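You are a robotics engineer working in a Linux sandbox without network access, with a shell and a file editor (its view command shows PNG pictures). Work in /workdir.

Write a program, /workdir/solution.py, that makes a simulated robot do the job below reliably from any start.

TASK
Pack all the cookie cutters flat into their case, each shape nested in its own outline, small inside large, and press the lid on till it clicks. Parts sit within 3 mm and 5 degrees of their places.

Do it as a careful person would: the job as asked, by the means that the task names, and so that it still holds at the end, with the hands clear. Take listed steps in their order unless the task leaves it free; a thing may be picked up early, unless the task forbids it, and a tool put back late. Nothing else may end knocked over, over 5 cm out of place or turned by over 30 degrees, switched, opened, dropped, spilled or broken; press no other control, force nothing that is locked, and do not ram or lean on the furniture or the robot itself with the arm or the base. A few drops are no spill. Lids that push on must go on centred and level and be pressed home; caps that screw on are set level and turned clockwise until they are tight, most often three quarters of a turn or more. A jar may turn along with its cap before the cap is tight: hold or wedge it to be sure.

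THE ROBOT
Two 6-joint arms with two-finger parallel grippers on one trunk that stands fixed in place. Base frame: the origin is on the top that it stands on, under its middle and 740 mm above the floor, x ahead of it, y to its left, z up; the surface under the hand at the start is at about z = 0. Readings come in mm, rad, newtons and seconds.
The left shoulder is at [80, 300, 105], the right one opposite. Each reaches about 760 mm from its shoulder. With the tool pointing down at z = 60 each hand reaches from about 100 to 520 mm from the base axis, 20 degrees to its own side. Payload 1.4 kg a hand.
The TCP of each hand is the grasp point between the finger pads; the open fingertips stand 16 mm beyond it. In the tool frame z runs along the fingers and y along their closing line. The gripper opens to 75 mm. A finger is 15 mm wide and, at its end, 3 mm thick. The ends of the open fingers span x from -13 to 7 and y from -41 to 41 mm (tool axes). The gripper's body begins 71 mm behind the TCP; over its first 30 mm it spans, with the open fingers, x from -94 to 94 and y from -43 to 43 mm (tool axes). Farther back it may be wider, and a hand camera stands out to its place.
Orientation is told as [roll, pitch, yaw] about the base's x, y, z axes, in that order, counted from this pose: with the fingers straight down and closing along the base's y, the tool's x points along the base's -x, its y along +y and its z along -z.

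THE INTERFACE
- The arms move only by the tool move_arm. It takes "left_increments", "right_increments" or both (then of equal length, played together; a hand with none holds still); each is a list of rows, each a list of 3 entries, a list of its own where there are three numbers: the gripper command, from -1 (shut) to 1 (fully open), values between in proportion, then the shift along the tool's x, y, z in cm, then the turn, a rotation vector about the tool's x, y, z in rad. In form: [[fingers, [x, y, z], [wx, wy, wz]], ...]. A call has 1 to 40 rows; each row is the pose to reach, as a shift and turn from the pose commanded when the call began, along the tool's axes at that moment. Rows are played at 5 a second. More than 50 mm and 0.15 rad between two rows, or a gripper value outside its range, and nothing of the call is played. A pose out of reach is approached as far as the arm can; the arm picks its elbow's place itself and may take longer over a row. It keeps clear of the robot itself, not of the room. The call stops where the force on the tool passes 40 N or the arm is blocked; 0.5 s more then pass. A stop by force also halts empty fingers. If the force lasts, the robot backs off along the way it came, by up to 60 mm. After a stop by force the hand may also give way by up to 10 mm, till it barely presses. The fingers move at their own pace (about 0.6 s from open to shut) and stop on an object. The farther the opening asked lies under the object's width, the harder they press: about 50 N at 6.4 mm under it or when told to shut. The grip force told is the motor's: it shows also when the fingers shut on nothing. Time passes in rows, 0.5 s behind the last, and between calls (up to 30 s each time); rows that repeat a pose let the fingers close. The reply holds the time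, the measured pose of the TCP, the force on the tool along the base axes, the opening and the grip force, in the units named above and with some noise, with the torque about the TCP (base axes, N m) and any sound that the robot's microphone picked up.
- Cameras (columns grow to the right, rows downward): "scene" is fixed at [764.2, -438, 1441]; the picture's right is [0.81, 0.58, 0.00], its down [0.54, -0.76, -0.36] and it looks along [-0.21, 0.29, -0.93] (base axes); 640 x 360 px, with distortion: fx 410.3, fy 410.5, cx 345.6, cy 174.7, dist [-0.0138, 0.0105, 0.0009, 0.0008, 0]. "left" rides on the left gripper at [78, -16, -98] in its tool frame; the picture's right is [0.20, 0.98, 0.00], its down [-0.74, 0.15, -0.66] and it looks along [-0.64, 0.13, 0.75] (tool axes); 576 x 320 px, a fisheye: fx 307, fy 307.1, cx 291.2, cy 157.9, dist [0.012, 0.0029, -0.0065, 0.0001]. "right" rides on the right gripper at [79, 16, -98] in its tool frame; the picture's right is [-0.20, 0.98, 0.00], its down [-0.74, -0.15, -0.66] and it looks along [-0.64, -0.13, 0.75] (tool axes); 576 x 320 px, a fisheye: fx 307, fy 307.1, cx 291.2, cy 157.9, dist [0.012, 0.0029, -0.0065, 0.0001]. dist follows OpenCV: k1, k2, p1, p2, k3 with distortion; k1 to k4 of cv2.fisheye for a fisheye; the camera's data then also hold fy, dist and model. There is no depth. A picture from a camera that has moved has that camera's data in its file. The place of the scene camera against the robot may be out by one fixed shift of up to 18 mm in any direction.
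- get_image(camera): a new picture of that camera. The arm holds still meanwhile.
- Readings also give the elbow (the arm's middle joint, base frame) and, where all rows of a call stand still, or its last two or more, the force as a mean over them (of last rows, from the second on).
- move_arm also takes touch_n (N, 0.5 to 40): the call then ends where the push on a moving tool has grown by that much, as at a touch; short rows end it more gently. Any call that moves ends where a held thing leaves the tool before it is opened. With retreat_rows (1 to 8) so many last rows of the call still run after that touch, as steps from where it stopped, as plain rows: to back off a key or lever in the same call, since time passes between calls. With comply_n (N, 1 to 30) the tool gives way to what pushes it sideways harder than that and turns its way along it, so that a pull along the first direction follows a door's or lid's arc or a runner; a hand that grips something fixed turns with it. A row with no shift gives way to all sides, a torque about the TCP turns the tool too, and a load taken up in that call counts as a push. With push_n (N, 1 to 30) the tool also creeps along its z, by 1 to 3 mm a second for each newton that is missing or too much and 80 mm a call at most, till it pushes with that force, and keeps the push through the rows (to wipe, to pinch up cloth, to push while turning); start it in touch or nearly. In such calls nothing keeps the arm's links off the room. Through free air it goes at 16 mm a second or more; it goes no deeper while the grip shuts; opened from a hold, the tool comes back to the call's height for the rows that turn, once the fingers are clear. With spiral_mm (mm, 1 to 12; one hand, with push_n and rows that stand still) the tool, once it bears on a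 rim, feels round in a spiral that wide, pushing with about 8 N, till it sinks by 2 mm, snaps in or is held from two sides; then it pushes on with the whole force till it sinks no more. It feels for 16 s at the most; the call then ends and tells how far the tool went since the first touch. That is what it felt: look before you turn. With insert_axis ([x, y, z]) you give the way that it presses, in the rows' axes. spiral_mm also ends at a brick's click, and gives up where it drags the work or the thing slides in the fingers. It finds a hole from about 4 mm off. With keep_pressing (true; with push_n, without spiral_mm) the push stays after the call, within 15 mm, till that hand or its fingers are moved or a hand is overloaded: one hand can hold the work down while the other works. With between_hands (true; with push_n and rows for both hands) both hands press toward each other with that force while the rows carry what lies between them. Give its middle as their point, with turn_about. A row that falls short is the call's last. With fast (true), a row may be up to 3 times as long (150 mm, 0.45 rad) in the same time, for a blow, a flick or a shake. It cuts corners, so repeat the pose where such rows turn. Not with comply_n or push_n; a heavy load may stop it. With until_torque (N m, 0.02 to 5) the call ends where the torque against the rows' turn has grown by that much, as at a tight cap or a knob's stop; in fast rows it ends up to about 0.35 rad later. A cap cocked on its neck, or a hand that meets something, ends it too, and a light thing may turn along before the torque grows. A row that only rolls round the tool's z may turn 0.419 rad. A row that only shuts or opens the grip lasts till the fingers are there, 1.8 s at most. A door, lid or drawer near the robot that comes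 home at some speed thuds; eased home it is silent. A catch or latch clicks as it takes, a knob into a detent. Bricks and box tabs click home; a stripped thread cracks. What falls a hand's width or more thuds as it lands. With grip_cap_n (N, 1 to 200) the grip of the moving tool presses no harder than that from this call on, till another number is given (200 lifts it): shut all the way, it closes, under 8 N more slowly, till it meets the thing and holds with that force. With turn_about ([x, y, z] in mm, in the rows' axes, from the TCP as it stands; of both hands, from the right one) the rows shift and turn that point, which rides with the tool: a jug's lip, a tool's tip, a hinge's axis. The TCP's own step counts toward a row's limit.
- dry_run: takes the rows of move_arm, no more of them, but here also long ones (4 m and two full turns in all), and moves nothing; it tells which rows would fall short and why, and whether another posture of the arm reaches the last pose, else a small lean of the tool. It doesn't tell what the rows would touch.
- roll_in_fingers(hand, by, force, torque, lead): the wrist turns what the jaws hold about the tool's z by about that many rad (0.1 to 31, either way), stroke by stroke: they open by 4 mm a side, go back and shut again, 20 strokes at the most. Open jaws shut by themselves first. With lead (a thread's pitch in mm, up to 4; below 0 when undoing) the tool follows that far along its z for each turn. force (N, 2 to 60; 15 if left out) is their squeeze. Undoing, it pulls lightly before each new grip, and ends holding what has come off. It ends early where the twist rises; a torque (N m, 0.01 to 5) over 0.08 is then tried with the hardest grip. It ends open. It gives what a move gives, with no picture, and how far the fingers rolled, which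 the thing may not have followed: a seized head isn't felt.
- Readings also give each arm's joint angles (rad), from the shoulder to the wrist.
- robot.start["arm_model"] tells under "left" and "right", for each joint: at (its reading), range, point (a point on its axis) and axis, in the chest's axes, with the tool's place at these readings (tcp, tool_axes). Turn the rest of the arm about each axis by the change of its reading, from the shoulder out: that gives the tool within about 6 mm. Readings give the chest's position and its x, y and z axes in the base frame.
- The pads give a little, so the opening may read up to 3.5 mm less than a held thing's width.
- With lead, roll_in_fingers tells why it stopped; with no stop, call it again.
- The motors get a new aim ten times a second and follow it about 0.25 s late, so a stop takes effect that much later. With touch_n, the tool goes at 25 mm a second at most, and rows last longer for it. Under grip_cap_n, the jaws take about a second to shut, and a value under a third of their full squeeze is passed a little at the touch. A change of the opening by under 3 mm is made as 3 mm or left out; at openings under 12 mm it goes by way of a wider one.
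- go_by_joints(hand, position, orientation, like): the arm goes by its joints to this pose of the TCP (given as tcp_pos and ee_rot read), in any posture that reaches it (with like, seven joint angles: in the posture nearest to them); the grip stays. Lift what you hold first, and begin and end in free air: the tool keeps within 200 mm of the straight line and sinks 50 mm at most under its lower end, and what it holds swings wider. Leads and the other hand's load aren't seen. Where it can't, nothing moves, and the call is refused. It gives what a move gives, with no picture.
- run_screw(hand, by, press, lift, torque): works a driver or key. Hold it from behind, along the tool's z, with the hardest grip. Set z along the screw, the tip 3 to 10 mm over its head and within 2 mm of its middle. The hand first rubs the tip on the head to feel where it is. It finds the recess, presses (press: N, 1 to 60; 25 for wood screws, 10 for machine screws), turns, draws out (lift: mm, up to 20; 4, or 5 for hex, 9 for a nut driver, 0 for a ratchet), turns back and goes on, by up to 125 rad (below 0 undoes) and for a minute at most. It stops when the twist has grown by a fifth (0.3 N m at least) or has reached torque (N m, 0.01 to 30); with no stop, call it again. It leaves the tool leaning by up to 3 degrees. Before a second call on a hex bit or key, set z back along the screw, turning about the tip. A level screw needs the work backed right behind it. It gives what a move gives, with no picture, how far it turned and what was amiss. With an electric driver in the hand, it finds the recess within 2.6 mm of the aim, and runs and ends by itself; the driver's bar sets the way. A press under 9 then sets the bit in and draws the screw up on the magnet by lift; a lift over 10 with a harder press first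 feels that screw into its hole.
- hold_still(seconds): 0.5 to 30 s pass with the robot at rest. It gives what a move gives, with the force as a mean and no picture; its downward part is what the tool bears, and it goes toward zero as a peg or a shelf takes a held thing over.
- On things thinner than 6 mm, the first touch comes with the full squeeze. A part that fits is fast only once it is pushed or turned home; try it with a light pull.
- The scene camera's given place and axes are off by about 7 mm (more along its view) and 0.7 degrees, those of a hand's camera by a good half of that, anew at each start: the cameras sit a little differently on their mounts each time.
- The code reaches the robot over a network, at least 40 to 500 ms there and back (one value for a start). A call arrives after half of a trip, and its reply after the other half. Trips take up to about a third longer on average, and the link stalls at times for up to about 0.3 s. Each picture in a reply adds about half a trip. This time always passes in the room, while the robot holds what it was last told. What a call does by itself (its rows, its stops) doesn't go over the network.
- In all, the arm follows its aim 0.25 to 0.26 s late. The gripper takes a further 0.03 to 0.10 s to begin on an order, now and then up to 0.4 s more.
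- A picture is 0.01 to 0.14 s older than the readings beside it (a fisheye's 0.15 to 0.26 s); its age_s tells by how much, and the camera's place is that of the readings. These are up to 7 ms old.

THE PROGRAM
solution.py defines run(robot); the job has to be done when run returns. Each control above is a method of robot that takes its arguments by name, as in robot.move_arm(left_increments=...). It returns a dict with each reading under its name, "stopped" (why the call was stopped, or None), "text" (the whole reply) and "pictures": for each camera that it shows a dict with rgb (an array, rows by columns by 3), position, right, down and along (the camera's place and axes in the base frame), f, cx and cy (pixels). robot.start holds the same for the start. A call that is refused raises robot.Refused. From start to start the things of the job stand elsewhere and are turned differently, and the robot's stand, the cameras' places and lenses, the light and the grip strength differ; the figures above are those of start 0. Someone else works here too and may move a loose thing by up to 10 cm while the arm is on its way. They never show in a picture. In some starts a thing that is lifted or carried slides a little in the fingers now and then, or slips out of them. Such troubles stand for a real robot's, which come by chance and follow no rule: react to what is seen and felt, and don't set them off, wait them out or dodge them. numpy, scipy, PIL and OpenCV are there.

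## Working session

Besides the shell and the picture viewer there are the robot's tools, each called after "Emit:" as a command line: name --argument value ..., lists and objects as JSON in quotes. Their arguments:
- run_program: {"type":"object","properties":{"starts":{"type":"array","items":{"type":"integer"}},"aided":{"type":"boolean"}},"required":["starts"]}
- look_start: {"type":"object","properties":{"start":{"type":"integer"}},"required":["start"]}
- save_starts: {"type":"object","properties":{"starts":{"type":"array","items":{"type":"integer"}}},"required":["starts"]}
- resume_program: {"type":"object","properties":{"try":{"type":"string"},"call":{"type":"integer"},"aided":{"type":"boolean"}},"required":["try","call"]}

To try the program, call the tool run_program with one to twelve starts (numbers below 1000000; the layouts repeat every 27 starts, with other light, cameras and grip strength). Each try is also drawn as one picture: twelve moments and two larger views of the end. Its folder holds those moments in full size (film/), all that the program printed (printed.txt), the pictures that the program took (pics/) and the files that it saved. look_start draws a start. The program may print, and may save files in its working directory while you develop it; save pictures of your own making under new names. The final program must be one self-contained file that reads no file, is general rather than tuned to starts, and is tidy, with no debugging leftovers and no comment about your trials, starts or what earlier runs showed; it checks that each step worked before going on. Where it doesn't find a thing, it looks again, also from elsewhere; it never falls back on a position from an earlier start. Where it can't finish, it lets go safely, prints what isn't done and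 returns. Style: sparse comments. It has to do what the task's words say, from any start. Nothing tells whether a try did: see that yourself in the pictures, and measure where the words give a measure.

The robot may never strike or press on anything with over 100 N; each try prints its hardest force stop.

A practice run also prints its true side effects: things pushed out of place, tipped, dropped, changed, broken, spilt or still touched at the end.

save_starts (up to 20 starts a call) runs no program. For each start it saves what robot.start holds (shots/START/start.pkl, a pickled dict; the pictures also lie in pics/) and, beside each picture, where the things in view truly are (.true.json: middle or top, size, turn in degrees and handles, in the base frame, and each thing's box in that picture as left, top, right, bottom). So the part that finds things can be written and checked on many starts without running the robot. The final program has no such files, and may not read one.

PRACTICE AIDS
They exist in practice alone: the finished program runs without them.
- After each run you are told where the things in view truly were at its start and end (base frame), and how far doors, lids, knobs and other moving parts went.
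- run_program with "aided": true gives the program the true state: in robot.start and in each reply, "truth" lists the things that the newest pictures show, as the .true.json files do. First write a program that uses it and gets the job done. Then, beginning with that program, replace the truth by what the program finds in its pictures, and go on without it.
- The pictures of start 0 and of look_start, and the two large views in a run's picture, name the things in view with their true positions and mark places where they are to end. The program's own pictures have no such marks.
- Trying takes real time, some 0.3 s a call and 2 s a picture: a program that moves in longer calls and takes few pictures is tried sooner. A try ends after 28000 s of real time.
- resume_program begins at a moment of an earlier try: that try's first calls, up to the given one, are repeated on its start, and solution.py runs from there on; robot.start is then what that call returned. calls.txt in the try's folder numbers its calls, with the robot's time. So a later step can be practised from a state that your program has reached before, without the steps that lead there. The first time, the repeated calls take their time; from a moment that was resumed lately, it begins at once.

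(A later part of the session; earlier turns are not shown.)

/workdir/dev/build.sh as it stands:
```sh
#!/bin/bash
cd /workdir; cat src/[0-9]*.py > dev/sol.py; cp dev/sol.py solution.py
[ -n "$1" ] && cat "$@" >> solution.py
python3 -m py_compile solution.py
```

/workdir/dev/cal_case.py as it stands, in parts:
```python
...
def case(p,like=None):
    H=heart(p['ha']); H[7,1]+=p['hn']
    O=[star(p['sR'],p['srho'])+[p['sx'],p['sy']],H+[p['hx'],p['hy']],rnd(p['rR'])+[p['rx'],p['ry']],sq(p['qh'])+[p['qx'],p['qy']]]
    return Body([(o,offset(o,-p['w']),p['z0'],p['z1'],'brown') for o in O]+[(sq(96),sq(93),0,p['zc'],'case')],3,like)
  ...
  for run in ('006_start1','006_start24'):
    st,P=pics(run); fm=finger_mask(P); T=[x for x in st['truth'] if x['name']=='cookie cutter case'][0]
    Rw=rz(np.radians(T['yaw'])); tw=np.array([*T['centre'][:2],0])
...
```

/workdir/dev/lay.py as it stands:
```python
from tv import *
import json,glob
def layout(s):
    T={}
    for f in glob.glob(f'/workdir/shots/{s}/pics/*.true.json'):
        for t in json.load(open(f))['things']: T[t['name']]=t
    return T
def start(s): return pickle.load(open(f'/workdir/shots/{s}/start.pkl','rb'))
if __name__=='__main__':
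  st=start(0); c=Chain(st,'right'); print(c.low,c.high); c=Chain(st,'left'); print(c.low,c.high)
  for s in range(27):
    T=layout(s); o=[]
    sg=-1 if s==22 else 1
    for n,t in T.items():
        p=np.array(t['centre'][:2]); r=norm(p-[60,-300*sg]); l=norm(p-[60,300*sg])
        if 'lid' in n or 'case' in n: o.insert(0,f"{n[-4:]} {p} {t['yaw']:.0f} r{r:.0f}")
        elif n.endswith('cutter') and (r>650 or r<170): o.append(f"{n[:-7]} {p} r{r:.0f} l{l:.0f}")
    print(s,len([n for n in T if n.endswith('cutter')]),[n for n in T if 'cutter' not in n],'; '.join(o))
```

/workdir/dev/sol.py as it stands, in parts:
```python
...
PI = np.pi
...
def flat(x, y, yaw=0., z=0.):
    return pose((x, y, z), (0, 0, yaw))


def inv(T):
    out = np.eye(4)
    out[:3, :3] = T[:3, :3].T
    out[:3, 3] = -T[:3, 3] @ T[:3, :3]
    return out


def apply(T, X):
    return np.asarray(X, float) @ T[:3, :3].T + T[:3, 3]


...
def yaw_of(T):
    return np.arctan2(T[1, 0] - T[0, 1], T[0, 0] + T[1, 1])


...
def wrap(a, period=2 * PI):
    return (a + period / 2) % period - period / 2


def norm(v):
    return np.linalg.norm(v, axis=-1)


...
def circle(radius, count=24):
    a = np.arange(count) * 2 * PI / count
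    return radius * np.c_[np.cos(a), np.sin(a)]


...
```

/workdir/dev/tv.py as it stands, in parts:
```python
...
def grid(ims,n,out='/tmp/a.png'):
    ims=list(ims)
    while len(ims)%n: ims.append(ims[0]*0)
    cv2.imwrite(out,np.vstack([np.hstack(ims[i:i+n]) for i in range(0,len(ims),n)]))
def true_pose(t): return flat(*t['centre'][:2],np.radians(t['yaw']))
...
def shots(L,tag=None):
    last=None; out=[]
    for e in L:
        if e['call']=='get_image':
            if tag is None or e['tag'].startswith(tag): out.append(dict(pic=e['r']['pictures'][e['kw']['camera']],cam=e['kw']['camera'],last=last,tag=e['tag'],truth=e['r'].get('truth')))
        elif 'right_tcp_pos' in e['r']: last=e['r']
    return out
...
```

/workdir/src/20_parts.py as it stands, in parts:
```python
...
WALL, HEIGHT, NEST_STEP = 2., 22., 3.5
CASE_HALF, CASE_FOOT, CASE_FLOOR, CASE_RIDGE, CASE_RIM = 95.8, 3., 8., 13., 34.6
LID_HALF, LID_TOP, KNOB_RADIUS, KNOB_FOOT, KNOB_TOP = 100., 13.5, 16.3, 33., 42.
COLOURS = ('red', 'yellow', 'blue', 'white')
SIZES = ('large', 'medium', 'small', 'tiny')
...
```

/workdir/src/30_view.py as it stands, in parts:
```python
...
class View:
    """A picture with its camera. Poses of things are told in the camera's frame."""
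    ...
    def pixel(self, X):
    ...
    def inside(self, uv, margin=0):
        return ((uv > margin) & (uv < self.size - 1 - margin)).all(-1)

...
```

View /tmp/a.png

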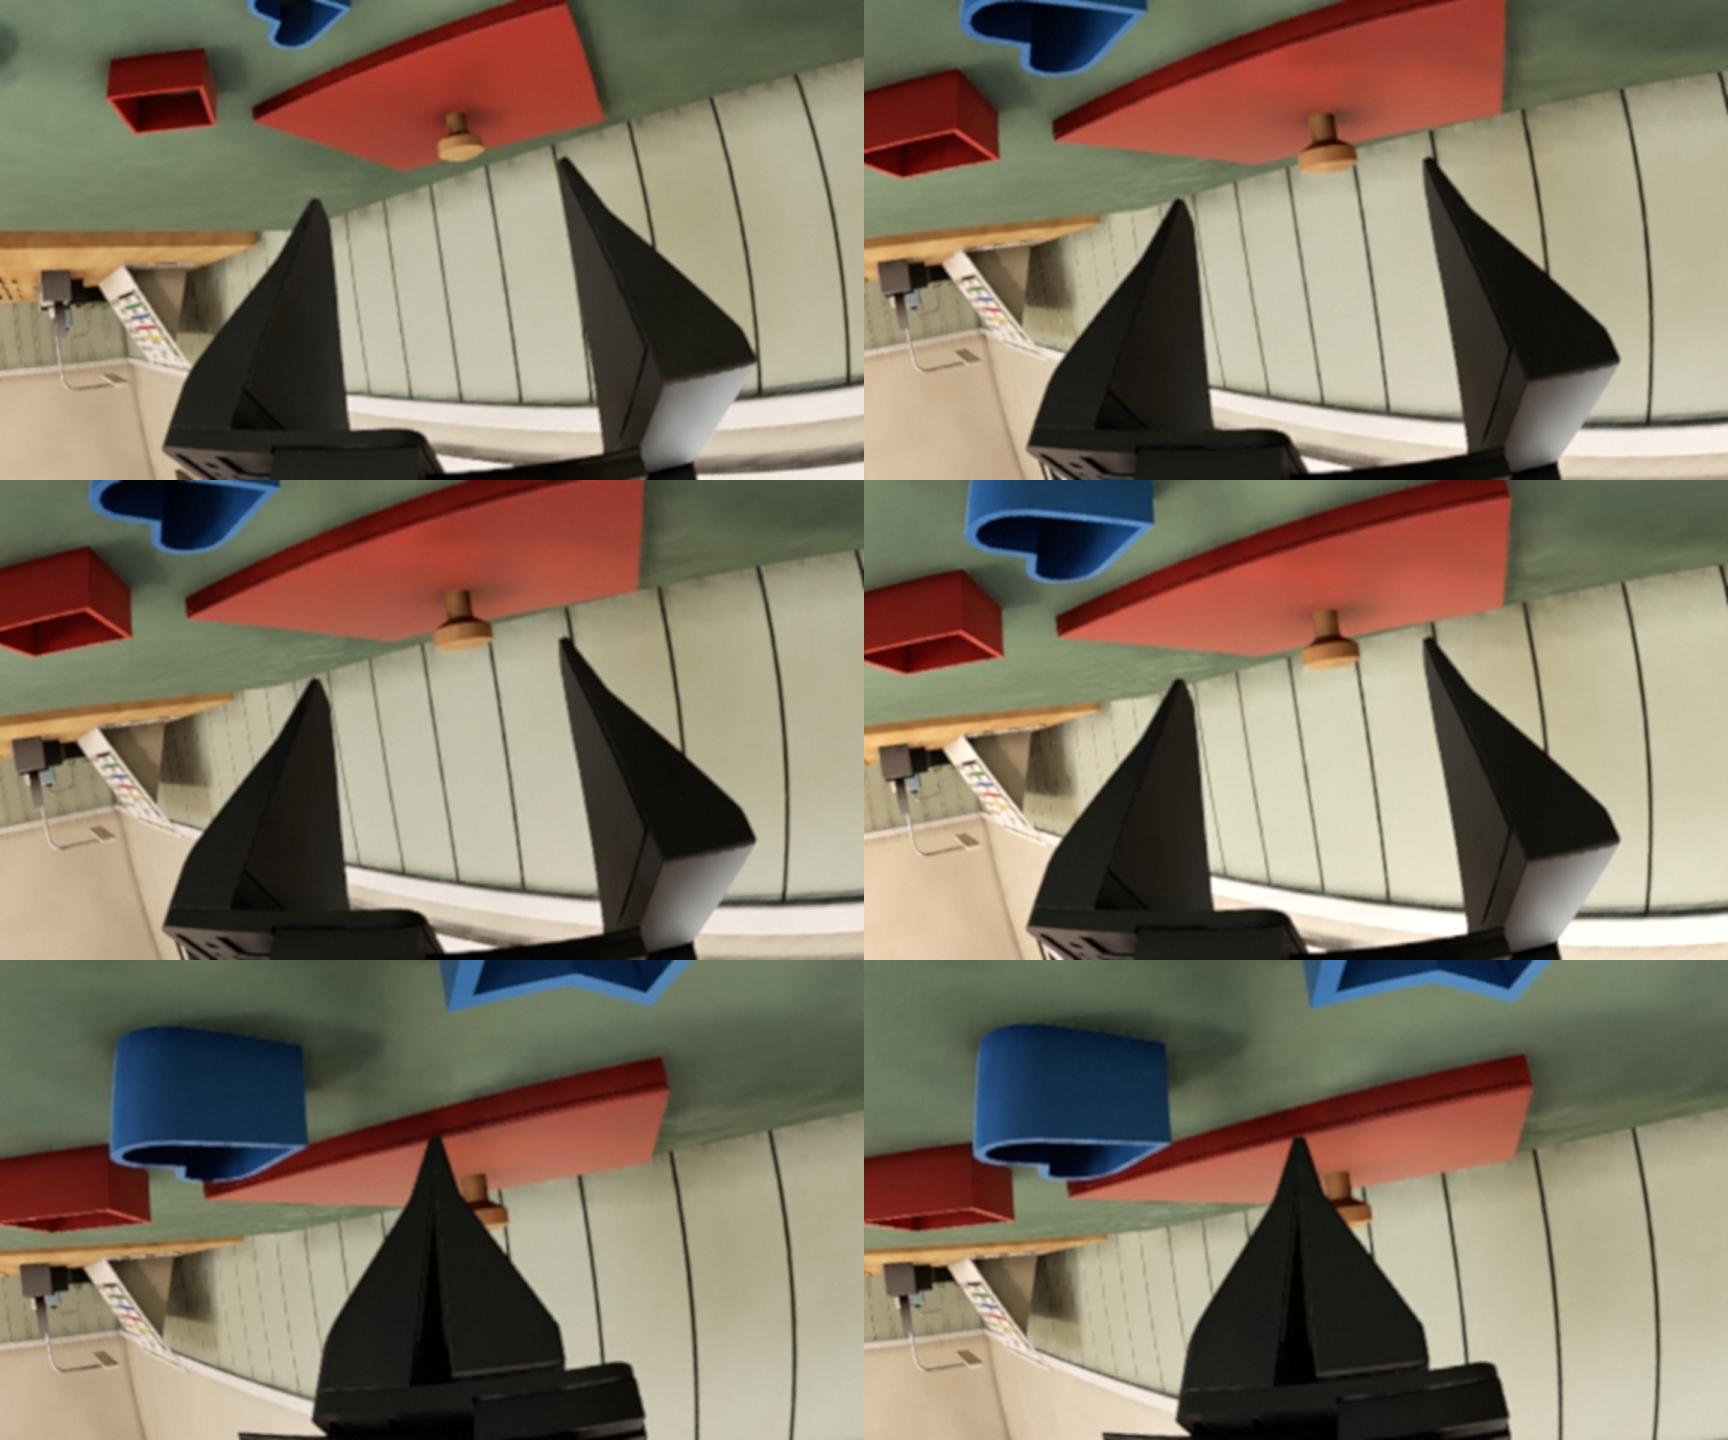

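```bash
cd /workdir
cat > src/60_table.py <<'EOF'
# ---------------------------------------------------------------- the table

CELL = 3.
GRID = np.stack(np.meshgrid(np.arange(-420, 1020, CELL), np.arange(-900, 900, CELL), indexing='ij'), -1)


def disc(size):
    return cv2.getStructuringElement(cv2.MORPH_ELLIPSE, (int(size / CELL) | 1,) * 2)


def morph(mask, operation, size):
    return cv2.morphologyEx(mask.astype(np.uint8), operation, disc(size)) > 0


def blobs(mask):
    count, labels = cv2.connectedComponents(mask.astype(np.uint8))
    return [labels == k for k in range(1, count)]


def rectangle(mask):
    (x, y), sides, angle = cv2.minAreaRect(GRID[mask].astype(np.float32))
    return flat(x, y, np.radians(angle)), np.sort(sides)


class TopView:
    """The scene picture seen from straight above, sorted by colour against the table's own."""

    def __init__(self, view):
        X = apply(inv(view.told), np.dstack([GRID, GRID[..., 0] * 0 + HEIGHT / 2]))
        uv = view.pixel(X)
        shown = view.inside(uv) & (X[..., 2] > 0)
        logs = np.log(cv2.remap(view.rgb, uv.astype(np.float32), None, cv2.INTER_LINEAR) + 10)
        red, light, blue = logs[..., 0] - logs[..., 1], logs[..., 1], logs[..., 2] - logs[..., 1]
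        front = shown & (np.abs(GRID - [330, 0]) < [270, 420]).all(-1)
        front &= 2 * red + blue < np.percentile((2 * red + blue)[front], 55)
        red, blue = red - np.median(red[front]), blue - np.median(blue[front])
        self.bare = shown & (np.abs(red) < .11) & (np.abs(blue) < .15)
        main = max(blobs(morph(morph(self.bare & (red < .085), cv2.MORPH_OPEN, 30), cv2.MORPH_CLOSE, 110)), key=np.sum)
        self.top = cv2.fillConvexPoly(np.zeros(main.shape, np.uint8), cv2.convexHull(cv2.findNonZero(np.uint8(main))), 1) > 0
        self.bare &= self.top
        weight = self.bare.astype(np.float32) + 1e-4
        light = light - cv2.blur(light * weight, (71, 71)) / cv2.blur(weight, (71, 71))
        near = shown & morph(self.top, cv2.MORPH_DILATE, 60)
        self.masks = {'red': near & (red > .27) & (blue > -.04) & (red > blue + .12) & (light < .1),
                      'yellow': near & (blue < -.2) & (red > .17),
                      'blue': near & (blue > .24) & (red < .12),
                      'white': near & (light > .12) & (red > .09) & (blue > -.08) & (red < .5)}
        self.lid = self.square(self.masks['red'] | (near & (red > .45)), LID_HALF, 45)
        self.case = self.square(morph(near & (red > .14) & (red < .5) & (light > -.05), cv2.MORPH_CLOSE, 24), CASE_HALF, 100)

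    def square(self, mask, half, least):
        """The pose of the blob that is most like a square of that size, and how much of it shows."""
        found = []
        for blob in blobs(morph(morph(mask, cv2.MORPH_OPEN, 24), cv2.MORPH_CLOSE, 40) & self.top):
            core = morph(blob, cv2.MORPH_OPEN, 2 * least if least < 50 else least)
            for part in blobs(core):
                place, sides = rectangle(part)
                if 1.5 * half < sides[1] < 2.4 * half:
                    found.append((place, min(part.sum() * CELL ** 2 / (2 * half) ** 2, 1.)))
        return max(found, key=lambda f: f[1], default=(None, 0.))

    def cutters(self, covered):
        """Colour and place of each small blob outside the covered area."""
        spots = []
        for colour, mask in self.masks.items():
            for blob in blobs(morph(mask & ~covered, cv2.MORPH_CLOSE, 15)):
                if blob.sum() * CELL ** 2 < 150:
                    continue
                place, sides = rectangle(blob)
                around = morph(blob, cv2.MORPH_DILATE, 50) & ~morph(blob, cv2.MORPH_DILATE, 25)
                small, large, bare = (22, 62, .5) if colour == 'white' else (16, 170, .2)
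                if sides[0] > small and sides[1] < large and self.bare[around].mean() > bare:
                    spots.append((colour, place[:2, 3]))
        return spots


def footprint(place, half):
    local = (GRID - place[:2, 3]) @ place[:2, :2]
    return np.abs(local).max(-1) < half


EOF
dev/build.sh; cat > dev/t_top.py <<'EOF'
from lay import *
import sys,time
ims=[]; N=[int(a) for a in sys.argv[1:]] or range(27)
for s in N:
    st=start(s); T=layout(s); v=View(st['pictures']['scene']); t0=time.time(); top=TopView(v)
    cov=np.zeros(top.top.shape,bool)
    if top.lid[0] is not None: cov|=footprint(top.lid[0],108)
    if top.case[0] is not None: cov|=footprint(top.case[0],104)
    sp=top.cutters(cov); dt=time.time()-t0
    tr=[(COLOURS[SIZES.index(n.split()[0])],np.array(t['centre'][:2]),n) for n,t in T.items() if n.endswith('cutter')]
    D=[min((p-q for c2,q in sp if c2==c),key=norm,default=np.array([99,99])) for c,p,n in tr]; sh=np.median(D,0)
    missed=[n[:-7] for (c,p,n),d in zip(tr,D) if norm(d-sh)>22]
    false=[(c,q.round()) for c,q in sp if min([norm(p-q-sh) for c2,p,n in tr if c2==c]+[99])>22]
    def err(f,n):
        if f[0] is None: return None
        if n not in T: return 'x',round(f[1],2)
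        d=true_pose(T[n]); return (d[:2,3]-f[0][:2,3]-sh).round(),round(np.degrees(wrap(yaw_of(d)-yaw_of(f[0]),PI/2))),round(f[1],2)
    print(s,f'{dt:.1f}s',sh,'lid',err(top.lid,'cutter case lid'),'case',err(top.case,'cookie cutter case'),'missed',missed,'false',false)
    uv=v.pixel(apply(inv(v.told),np.dstack([GRID,GRID[...,0]*0+11]))).astype(np.float32); im=cv2.remap(v.rgb,uv,None,cv2.INTER_LINEAR)[...,::-1].astype(np.uint8).copy()
    im[~top.top]//=2
    px=lambda p:tuple(((np.array(p)-GRID[0,0])/CELL)[::-1].astype(int).tolist())
    for c,q in sp: cv2.circle(im,px(q),15,dict(red=(0,0,255),yellow=(0,255,255),blue=(255,0,0),white=(255,255,255))[c],2)
    for f in (top.lid,top.case):
        if f[0] is not None: cv2.polylines(im,[np.array([px(p[:2]) for p in apply(f[0],np.c_[square(100),[0]*4])])],True,(255,0,255),2)
    im=np.ascontiguousarray(im[::-1,::-1]); cv2.putText(im,str(s),(4,28),0,1,(255,255,0),2); ims.append(cv2.resize(im,None,fx=.6,fy=.6,interpolation=cv2.INTER_AREA))
grid(ims,5)
EOF
cd dev; python3 t_top.py
```

```text
0 0.2s [-12.5   12.25] lid (array([-4., -1.]), 0, 1.0) case (array([-17., -20.]), -2, np.float64(0.61)) missed ['tiny round'] false [('yellow', array([-43., 290.])), ('yellow', array([120., 453.])), ('blue', array([ 4., 14.]))]
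1 0.2s [ 7.63 -2.75] lid (array([-6., -2.]), -1, 1.0) case (array([ 2., -3.]), 0, np.float64(0.98)) missed [] false [('red', array([-123.,  105.])), ('red', array([-117., -558.])), ('red', array([-120., -309.])), ('red', array([-103., -725.])), ('yellow', array([580., 428.])), ('blue', array([-92.,  60.]))]
2 0.2s [-2.23  1.09] lid (array([0., 2.]), 1, 1.0) case None missed ['tiny round'] false [('red', array([-324.,  -11.])), ('red', array([-294.,   51.])), ('red', array([ -25., -328.])), ('red', array([ 531., -192.])), ('yellow', array([-67., 287.])), ('blue', array([-2., 27.]))]
3 0.2s [-7.23 -4.36] lid (array([-3., -1.]), -1, 1.0) case (array([1., 3.]), 0, np.float64(0.94)) missed [] false [('red', array([-251.,  110.])), ('yellow', array([ 952., -872.]))]
4 0.2s [ 4.6  10.14] lid (array([-3.,  1.]), 1, 1.0) case ('x', np.float64(0.97)) missed ['tiny round'] false [('red', array([ -43., -340.])), ('yellow', array([-127.,  242.])), ('yellow', array([-54., 320.])), ('yellow', array([ 991., -676.]))]
5 0.3s [2.  1.5] lid (array([-2., -5.]), -1, 1.0) case (array([-4.,  1.]), 0, 1.0) missed [] false [('red', array([-402.,   30.])), ('red', array([-26., 506.])), ('yellow', array([-173.,  352.])), ('yellow', array([-108.,  414.])), ('yellow', array([216.,  21.])), ('yellow', array([ 944., -562.])), ('yellow', array([ 976., -512.]))]
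6 0.2s [  6.79 -15.5 ] lid (array([-7., -3.]), 0, 1.0) case (array([-5.,  4.]), 0, 1.0) missed [] false [('red', array([  27., -498.]))]
7 0.2s [ 0.86 -0.5 ] lid (array([-1., -3.]), 0, 1.0) case ('x', np.float64(0.88)) missed ['tiny round'] false [('red', array([518., 349.])), ('blue', array([ 101., -330.]))]
8 0.2s [-5.  -7.5] lid (array([-8., -0.]), 0, 1.0) case (array([  8., -22.]), 0, np.float64(0.61)) missed ['small heart'] false [('red', array([457., 427.])), ('blue', array([34., 23.])), ('blue', array([270., 605.])), ('blue', array([ 474., -288.]))]
9 0.2s [15.   2.5] lid (array([ 2., -8.]), 0, np.float64(0.98)) case (array([-3.,  0.]), 0, np.float64(0.96)) missed [] false []
10 0.3s [-13.12  -7.2 ] lid (array([-2., -2.]), 0, np.float64(1.0)) case (array([-3.,  0.]), 0, np.float64(0.98)) missed ['large square'] false [('red', array([-310.,  -16.])), ('red', array([-238.,  -83.])), ('red', array([  97., -432.]))]
11 0.3s [ 1.38 25.  ] lid (array([-11.,  -2.]), 0, np.float64(0.84)) case (array([ 0., -3.]), 0, np.float64(0.86)) missed ['medium star', 'small star', 'medium round', 'tiny round'] false [('yellow', array([-177.,  180.])), ('yellow', array([164., 105.]))]
12 0.2s [9.   7.62] lid (array([-5., -3.]), -1, 1.0) case (array([-2.,  7.]), 0, np.float64(0.96)) missed [] false [('red', array([  84., -474.])), ('red', array([ 232., -609.])), ('yellow', array([ 78., 455.])), ('yellow', array([171., 548.]))]
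13 0.3s [ 9.9 -1.4] lid (array([-4.,  5.]), 1, 1.0) case (array([2., 6.]), 0, 1.0) missed ['medium star', 'medium round'] false []
14 0.2s [-1.75 -4.5 ] lid (array([-7., -0.]), 0, 1.0) case (array([-10.,  -1.]), 0, 1.0) missed ['large heart', 'tiny round'] false [('red', array([ 436., -516.])), ('red', array([ 776., -830.])), ('red', array([ 818., -689.])), ('yellow', array([ 828., -842.]))]
15 0.2s [-18.5   1. ] lid (array([3., 6.]), 0, 1.0) case (array([3., 3.]), 0, 1.0) missed [] false []
16 0.2s [ 1.  -3.3] lid (array([-3., -1.]), -1, 1.0) case (array([-1.,  0.]), 0, np.float64(0.91)) missed ['medium round'] false []
17 0.2s [12.   0.5] lid (array([-6.,  4.]), 0, 1.0) case (array([-10., -15.]), -4, np.float64(0.78)) missed [] false [('red', array([-243.,  141.])), ('red', array([ 848., -794.])), ('blue', array([ 266., -279.]))]
18 0.2s [ 12.   -13.62] lid (array([-1.,  6.]), 1, np.float64(0.92)) case None missed ['tiny round', 'medium square'] false [('red', array([-299.,  101.])), ('red', array([ 411., -318.])), ('red', array([ 404., -142.])), ('red', array([ 728., -889.])), ('red', array([ 803., -827.]))]
19 0.3s [-10.03  11.64] lid (array([-3., -1.]), 0, 1.0) case (array([-5.,  5.]), 0, 1.0) missed ['large round', 'large square'] false [('yellow', array([-261.,  240.])), ('yellow', array([ 956., -586.])), ('yellow', array([1007., -539.])), ('blue', array([27., -7.]))]
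20 0.2s [ 12.75 -16.25] lid (array([-6.,  0.]), 0, 1.0) case (array([ 2., -3.]), 0, np.float64(0.94)) missed ['large square'] false [('red', array([-410.,  128.])), ('red', array([-332.,  213.])), ('red', array([-231.,  317.])), ('red', array([ 41., 594.]))]
21 0.3s [-10.39   5.5 ] lid (array([-4., -6.]), -1, 1.0) case (array([3., 1.]), -1, np.float64(0.9)) missed [] false [('yellow', array([ 969., -878.]))]
22 0.3s [11.75 -4.5 ] lid (array([-2.,  2.]), -1, 1.0) case (array([-9., 32.]), -11, np.float64(0.56)) missed [] false [('red', array([-314., -195.]))]
23 0.2s [-10.38  13.82] lid (array([-8.,  4.]), 0, 1.0) case (array([-2.,  4.]), 0, np.float64(0.93)) missed ['large square'] false [('red', array([ 500., -501.])), ('yellow', array([-15., 332.])), ('yellow', array([ 901., -782.]))]
24 0.3s [-3.  22.5] lid (array([4., 0.]), 0, np.float64(0.99)) case (array([-0.,  4.]), 0, 1.0) missed [] false [('yellow', array([ 904., -704.])), ('yellow', array([ 993., -615.])), ('blue', array([-411., -222.])), ('blue', array([-31., -39.]))]
25 0.2s [-9. -4.] lid (array([-4.,  4.]), 0, 1.0) case (array([0., 0.]), 0, np.float64(0.98)) missed ['large heart'] false []
26 0.3s [2.5  5.16] lid (array([-4.,  6.]), 0, 1.0) case (array([3., 4.]), 0, 1.0) missed ['small heart'] false [('red', array([-347.,  -16.])), ('red', array([-288.,  218.])), ('red', array([ 146., -535.])), ('red', array([ 729., -814.])), ('blue', array([6., 1.]))]
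```

View /tmp/a.png

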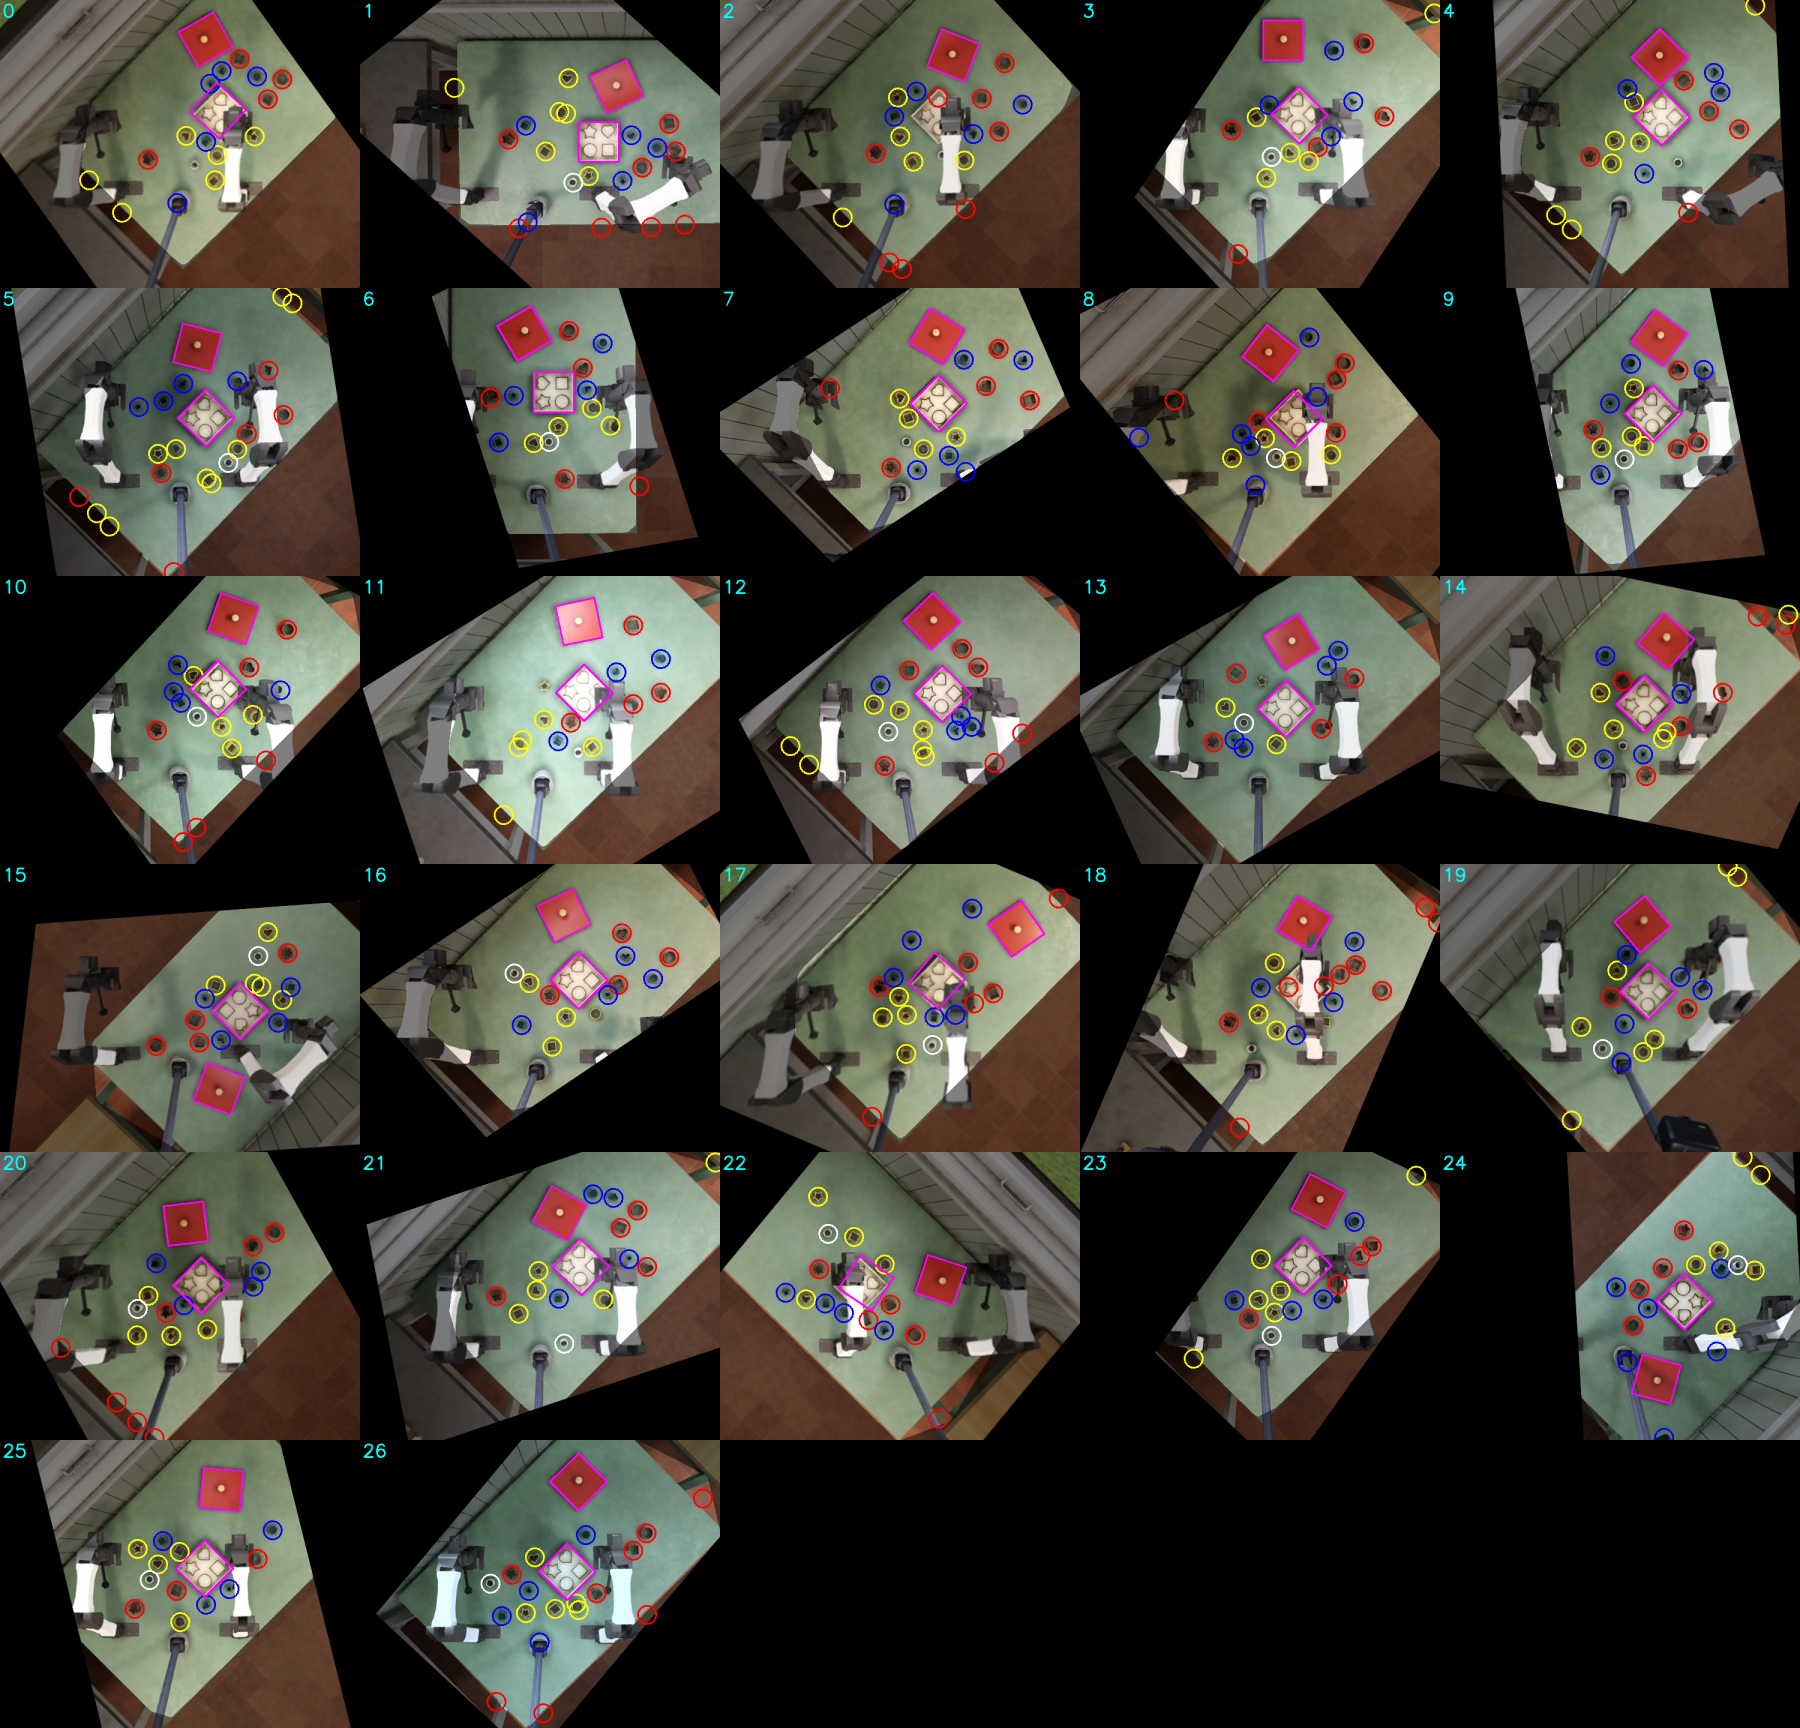

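```bash
cd /workdir && ls -la . src dev runs
```

```text
.:
total 76
drwxr-xr-x  9 agent agent  4096 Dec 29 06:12 .
drwxr-xr-x 22 root  root   4096 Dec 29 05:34 ..
drwxr-xr-x  2 agent agent  4096 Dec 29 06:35 __pycache__
drwxr-xr-x  3 agent agent  4096 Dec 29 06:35 dev
drwxr-xr-x  2 agent agent  4096 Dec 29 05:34 pics
drwxr-xr-x 11 agent agent  4096 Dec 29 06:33 runs
drwxr-xr-x 29 agent agent  4096 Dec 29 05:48 shots
-rw-r--r--  1 agent agent 33914 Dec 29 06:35 solution.py
drwxr-xr-x  2 agent agent  4096 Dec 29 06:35 src
drwxr-xr-x  3 agent agent  4096 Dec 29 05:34 start0

dev:
total 172
drwxr-xr-x 3 agent agent  4096 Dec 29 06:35 .
drwxr-xr-x 9 agent agent  4096 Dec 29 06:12 ..
drwxr-xr-x 2 agent agent  4096 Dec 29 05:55 __pycache__
-rwxr-xr-x 1 agent agent   156 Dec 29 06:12 build.sh
-rw-r--r-- 1 agent agent  1673 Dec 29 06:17 bundle.py
-rw-r--r-- 1 agent agent  2551 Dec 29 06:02 cal_case.py
-rw-r--r-- 1 agent agent  2566 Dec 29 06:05 cal_cut.py
-rw-r--r-- 1 agent agent  6565 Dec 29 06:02 fit0.py
-rw-r--r-- 1 agent agent  5998 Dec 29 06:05 fit1.py
-rw-r--r-- 1 agent agent   871 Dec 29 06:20 lay.py
-rw-r--r-- 1 agent agent  3873 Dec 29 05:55 lib0.py
-rw-r--r-- 1 agent agent   456 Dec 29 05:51 mont.py
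-rw-r--r-- 1 agent agent  1433 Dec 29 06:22 p8.py
-rw-r--r-- 1 agent agent  1381 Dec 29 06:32 p9.py
-rw-r--r-- 1 agent agent  1511 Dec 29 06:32 probe_base.py
-rw-r--r-- 1 agent agent   569 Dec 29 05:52 showlog.py
-rw-r--r-- 1 agent agent 33914 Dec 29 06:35 sol.py
-rw-r--r-- 1 agent agent  1969 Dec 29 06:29 t10.py
-rw-r--r-- 1 agent agent   464 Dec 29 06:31 t11.py
-rw-r--r-- 1 agent agent   757 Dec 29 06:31 t12.py
-rw-r--r-- 1 agent agent   285 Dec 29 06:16 t2.py
-rw-r--r-- 1 agent agent  1555 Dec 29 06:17 t3.py
-rw-r--r-- 1 agent agent  1345 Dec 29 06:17 t4.py
-rw-r--r-- 1 agent agent  2285 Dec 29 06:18 t5.py
-rw-r--r-- 1 agent agent   951 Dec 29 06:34 t6.py
-rw-r--r-- 1 agent agent   599 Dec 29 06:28 t7.py
-rw-r--r-- 1 agent agent  1312 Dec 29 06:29 t8.py
-rw-r--r-- 1 agent agent  1684 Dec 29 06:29 t9.py
-rw-r--r-- 1 agent agent   797 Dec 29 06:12 t_kin.py
-rw-r--r-- 1 agent agent  1907 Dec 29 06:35 t_top.py
-rw-r--r-- 1 agent agent  1059 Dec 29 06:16 t_vis.py
-rw-r--r-- 1 agent agent  1884 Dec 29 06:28 tv.py
-rw-r--r-- 1 agent agent  1191 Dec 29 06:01 vis0.py

runs:
total 44
drwxr-xr-x 11 agent agent 4096 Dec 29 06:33 .
drwxr-xr-x  9 agent agent 4096 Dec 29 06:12 ..
drwxr-xr-x  3 agent agent 4096 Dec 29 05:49 003_start7
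drwxr-xr-x  4 agent agent 4096 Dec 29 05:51 004_start0
drwxr-xr-x  4 agent agent 4096 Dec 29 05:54 005_start0
drwxr-xr-x  4 agent agent 4096 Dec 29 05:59 006_start1
drwxr-xr-x  4 agent agent 4096 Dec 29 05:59 006_start24
drwxr-xr-x  4 agent agent 4096 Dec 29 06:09 007_start0
drwxr-xr-x  4 agent agent 4096 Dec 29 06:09 007_start2
drwxr-xr-x  4 agent agent 4096 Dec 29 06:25 008_start0
drwxr-xr-x  4 agent agent 4096 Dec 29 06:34 009_start0

src:
total 48
drwxr-xr-x 2 agent agent  4096 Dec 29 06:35 .
drwxr-xr-x 9 agent agent  4096 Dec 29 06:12 ..
-rw-r--r-- 1 agent agent  2219 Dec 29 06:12 10_head.py
-rw-r--r-- 1 agent agent  5724 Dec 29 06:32 20_parts.py
-rw-r--r-- 1 agent agent  7864 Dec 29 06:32 30_view.py
-rw-r--r-- 1 agent agent  2794 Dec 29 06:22 40_kin.py
-rw-r--r-- 1 agent agent 11297 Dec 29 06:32 50_arm.py
-rw-r--r-- 1 agent agent  4016 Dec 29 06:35 60_table.py
```

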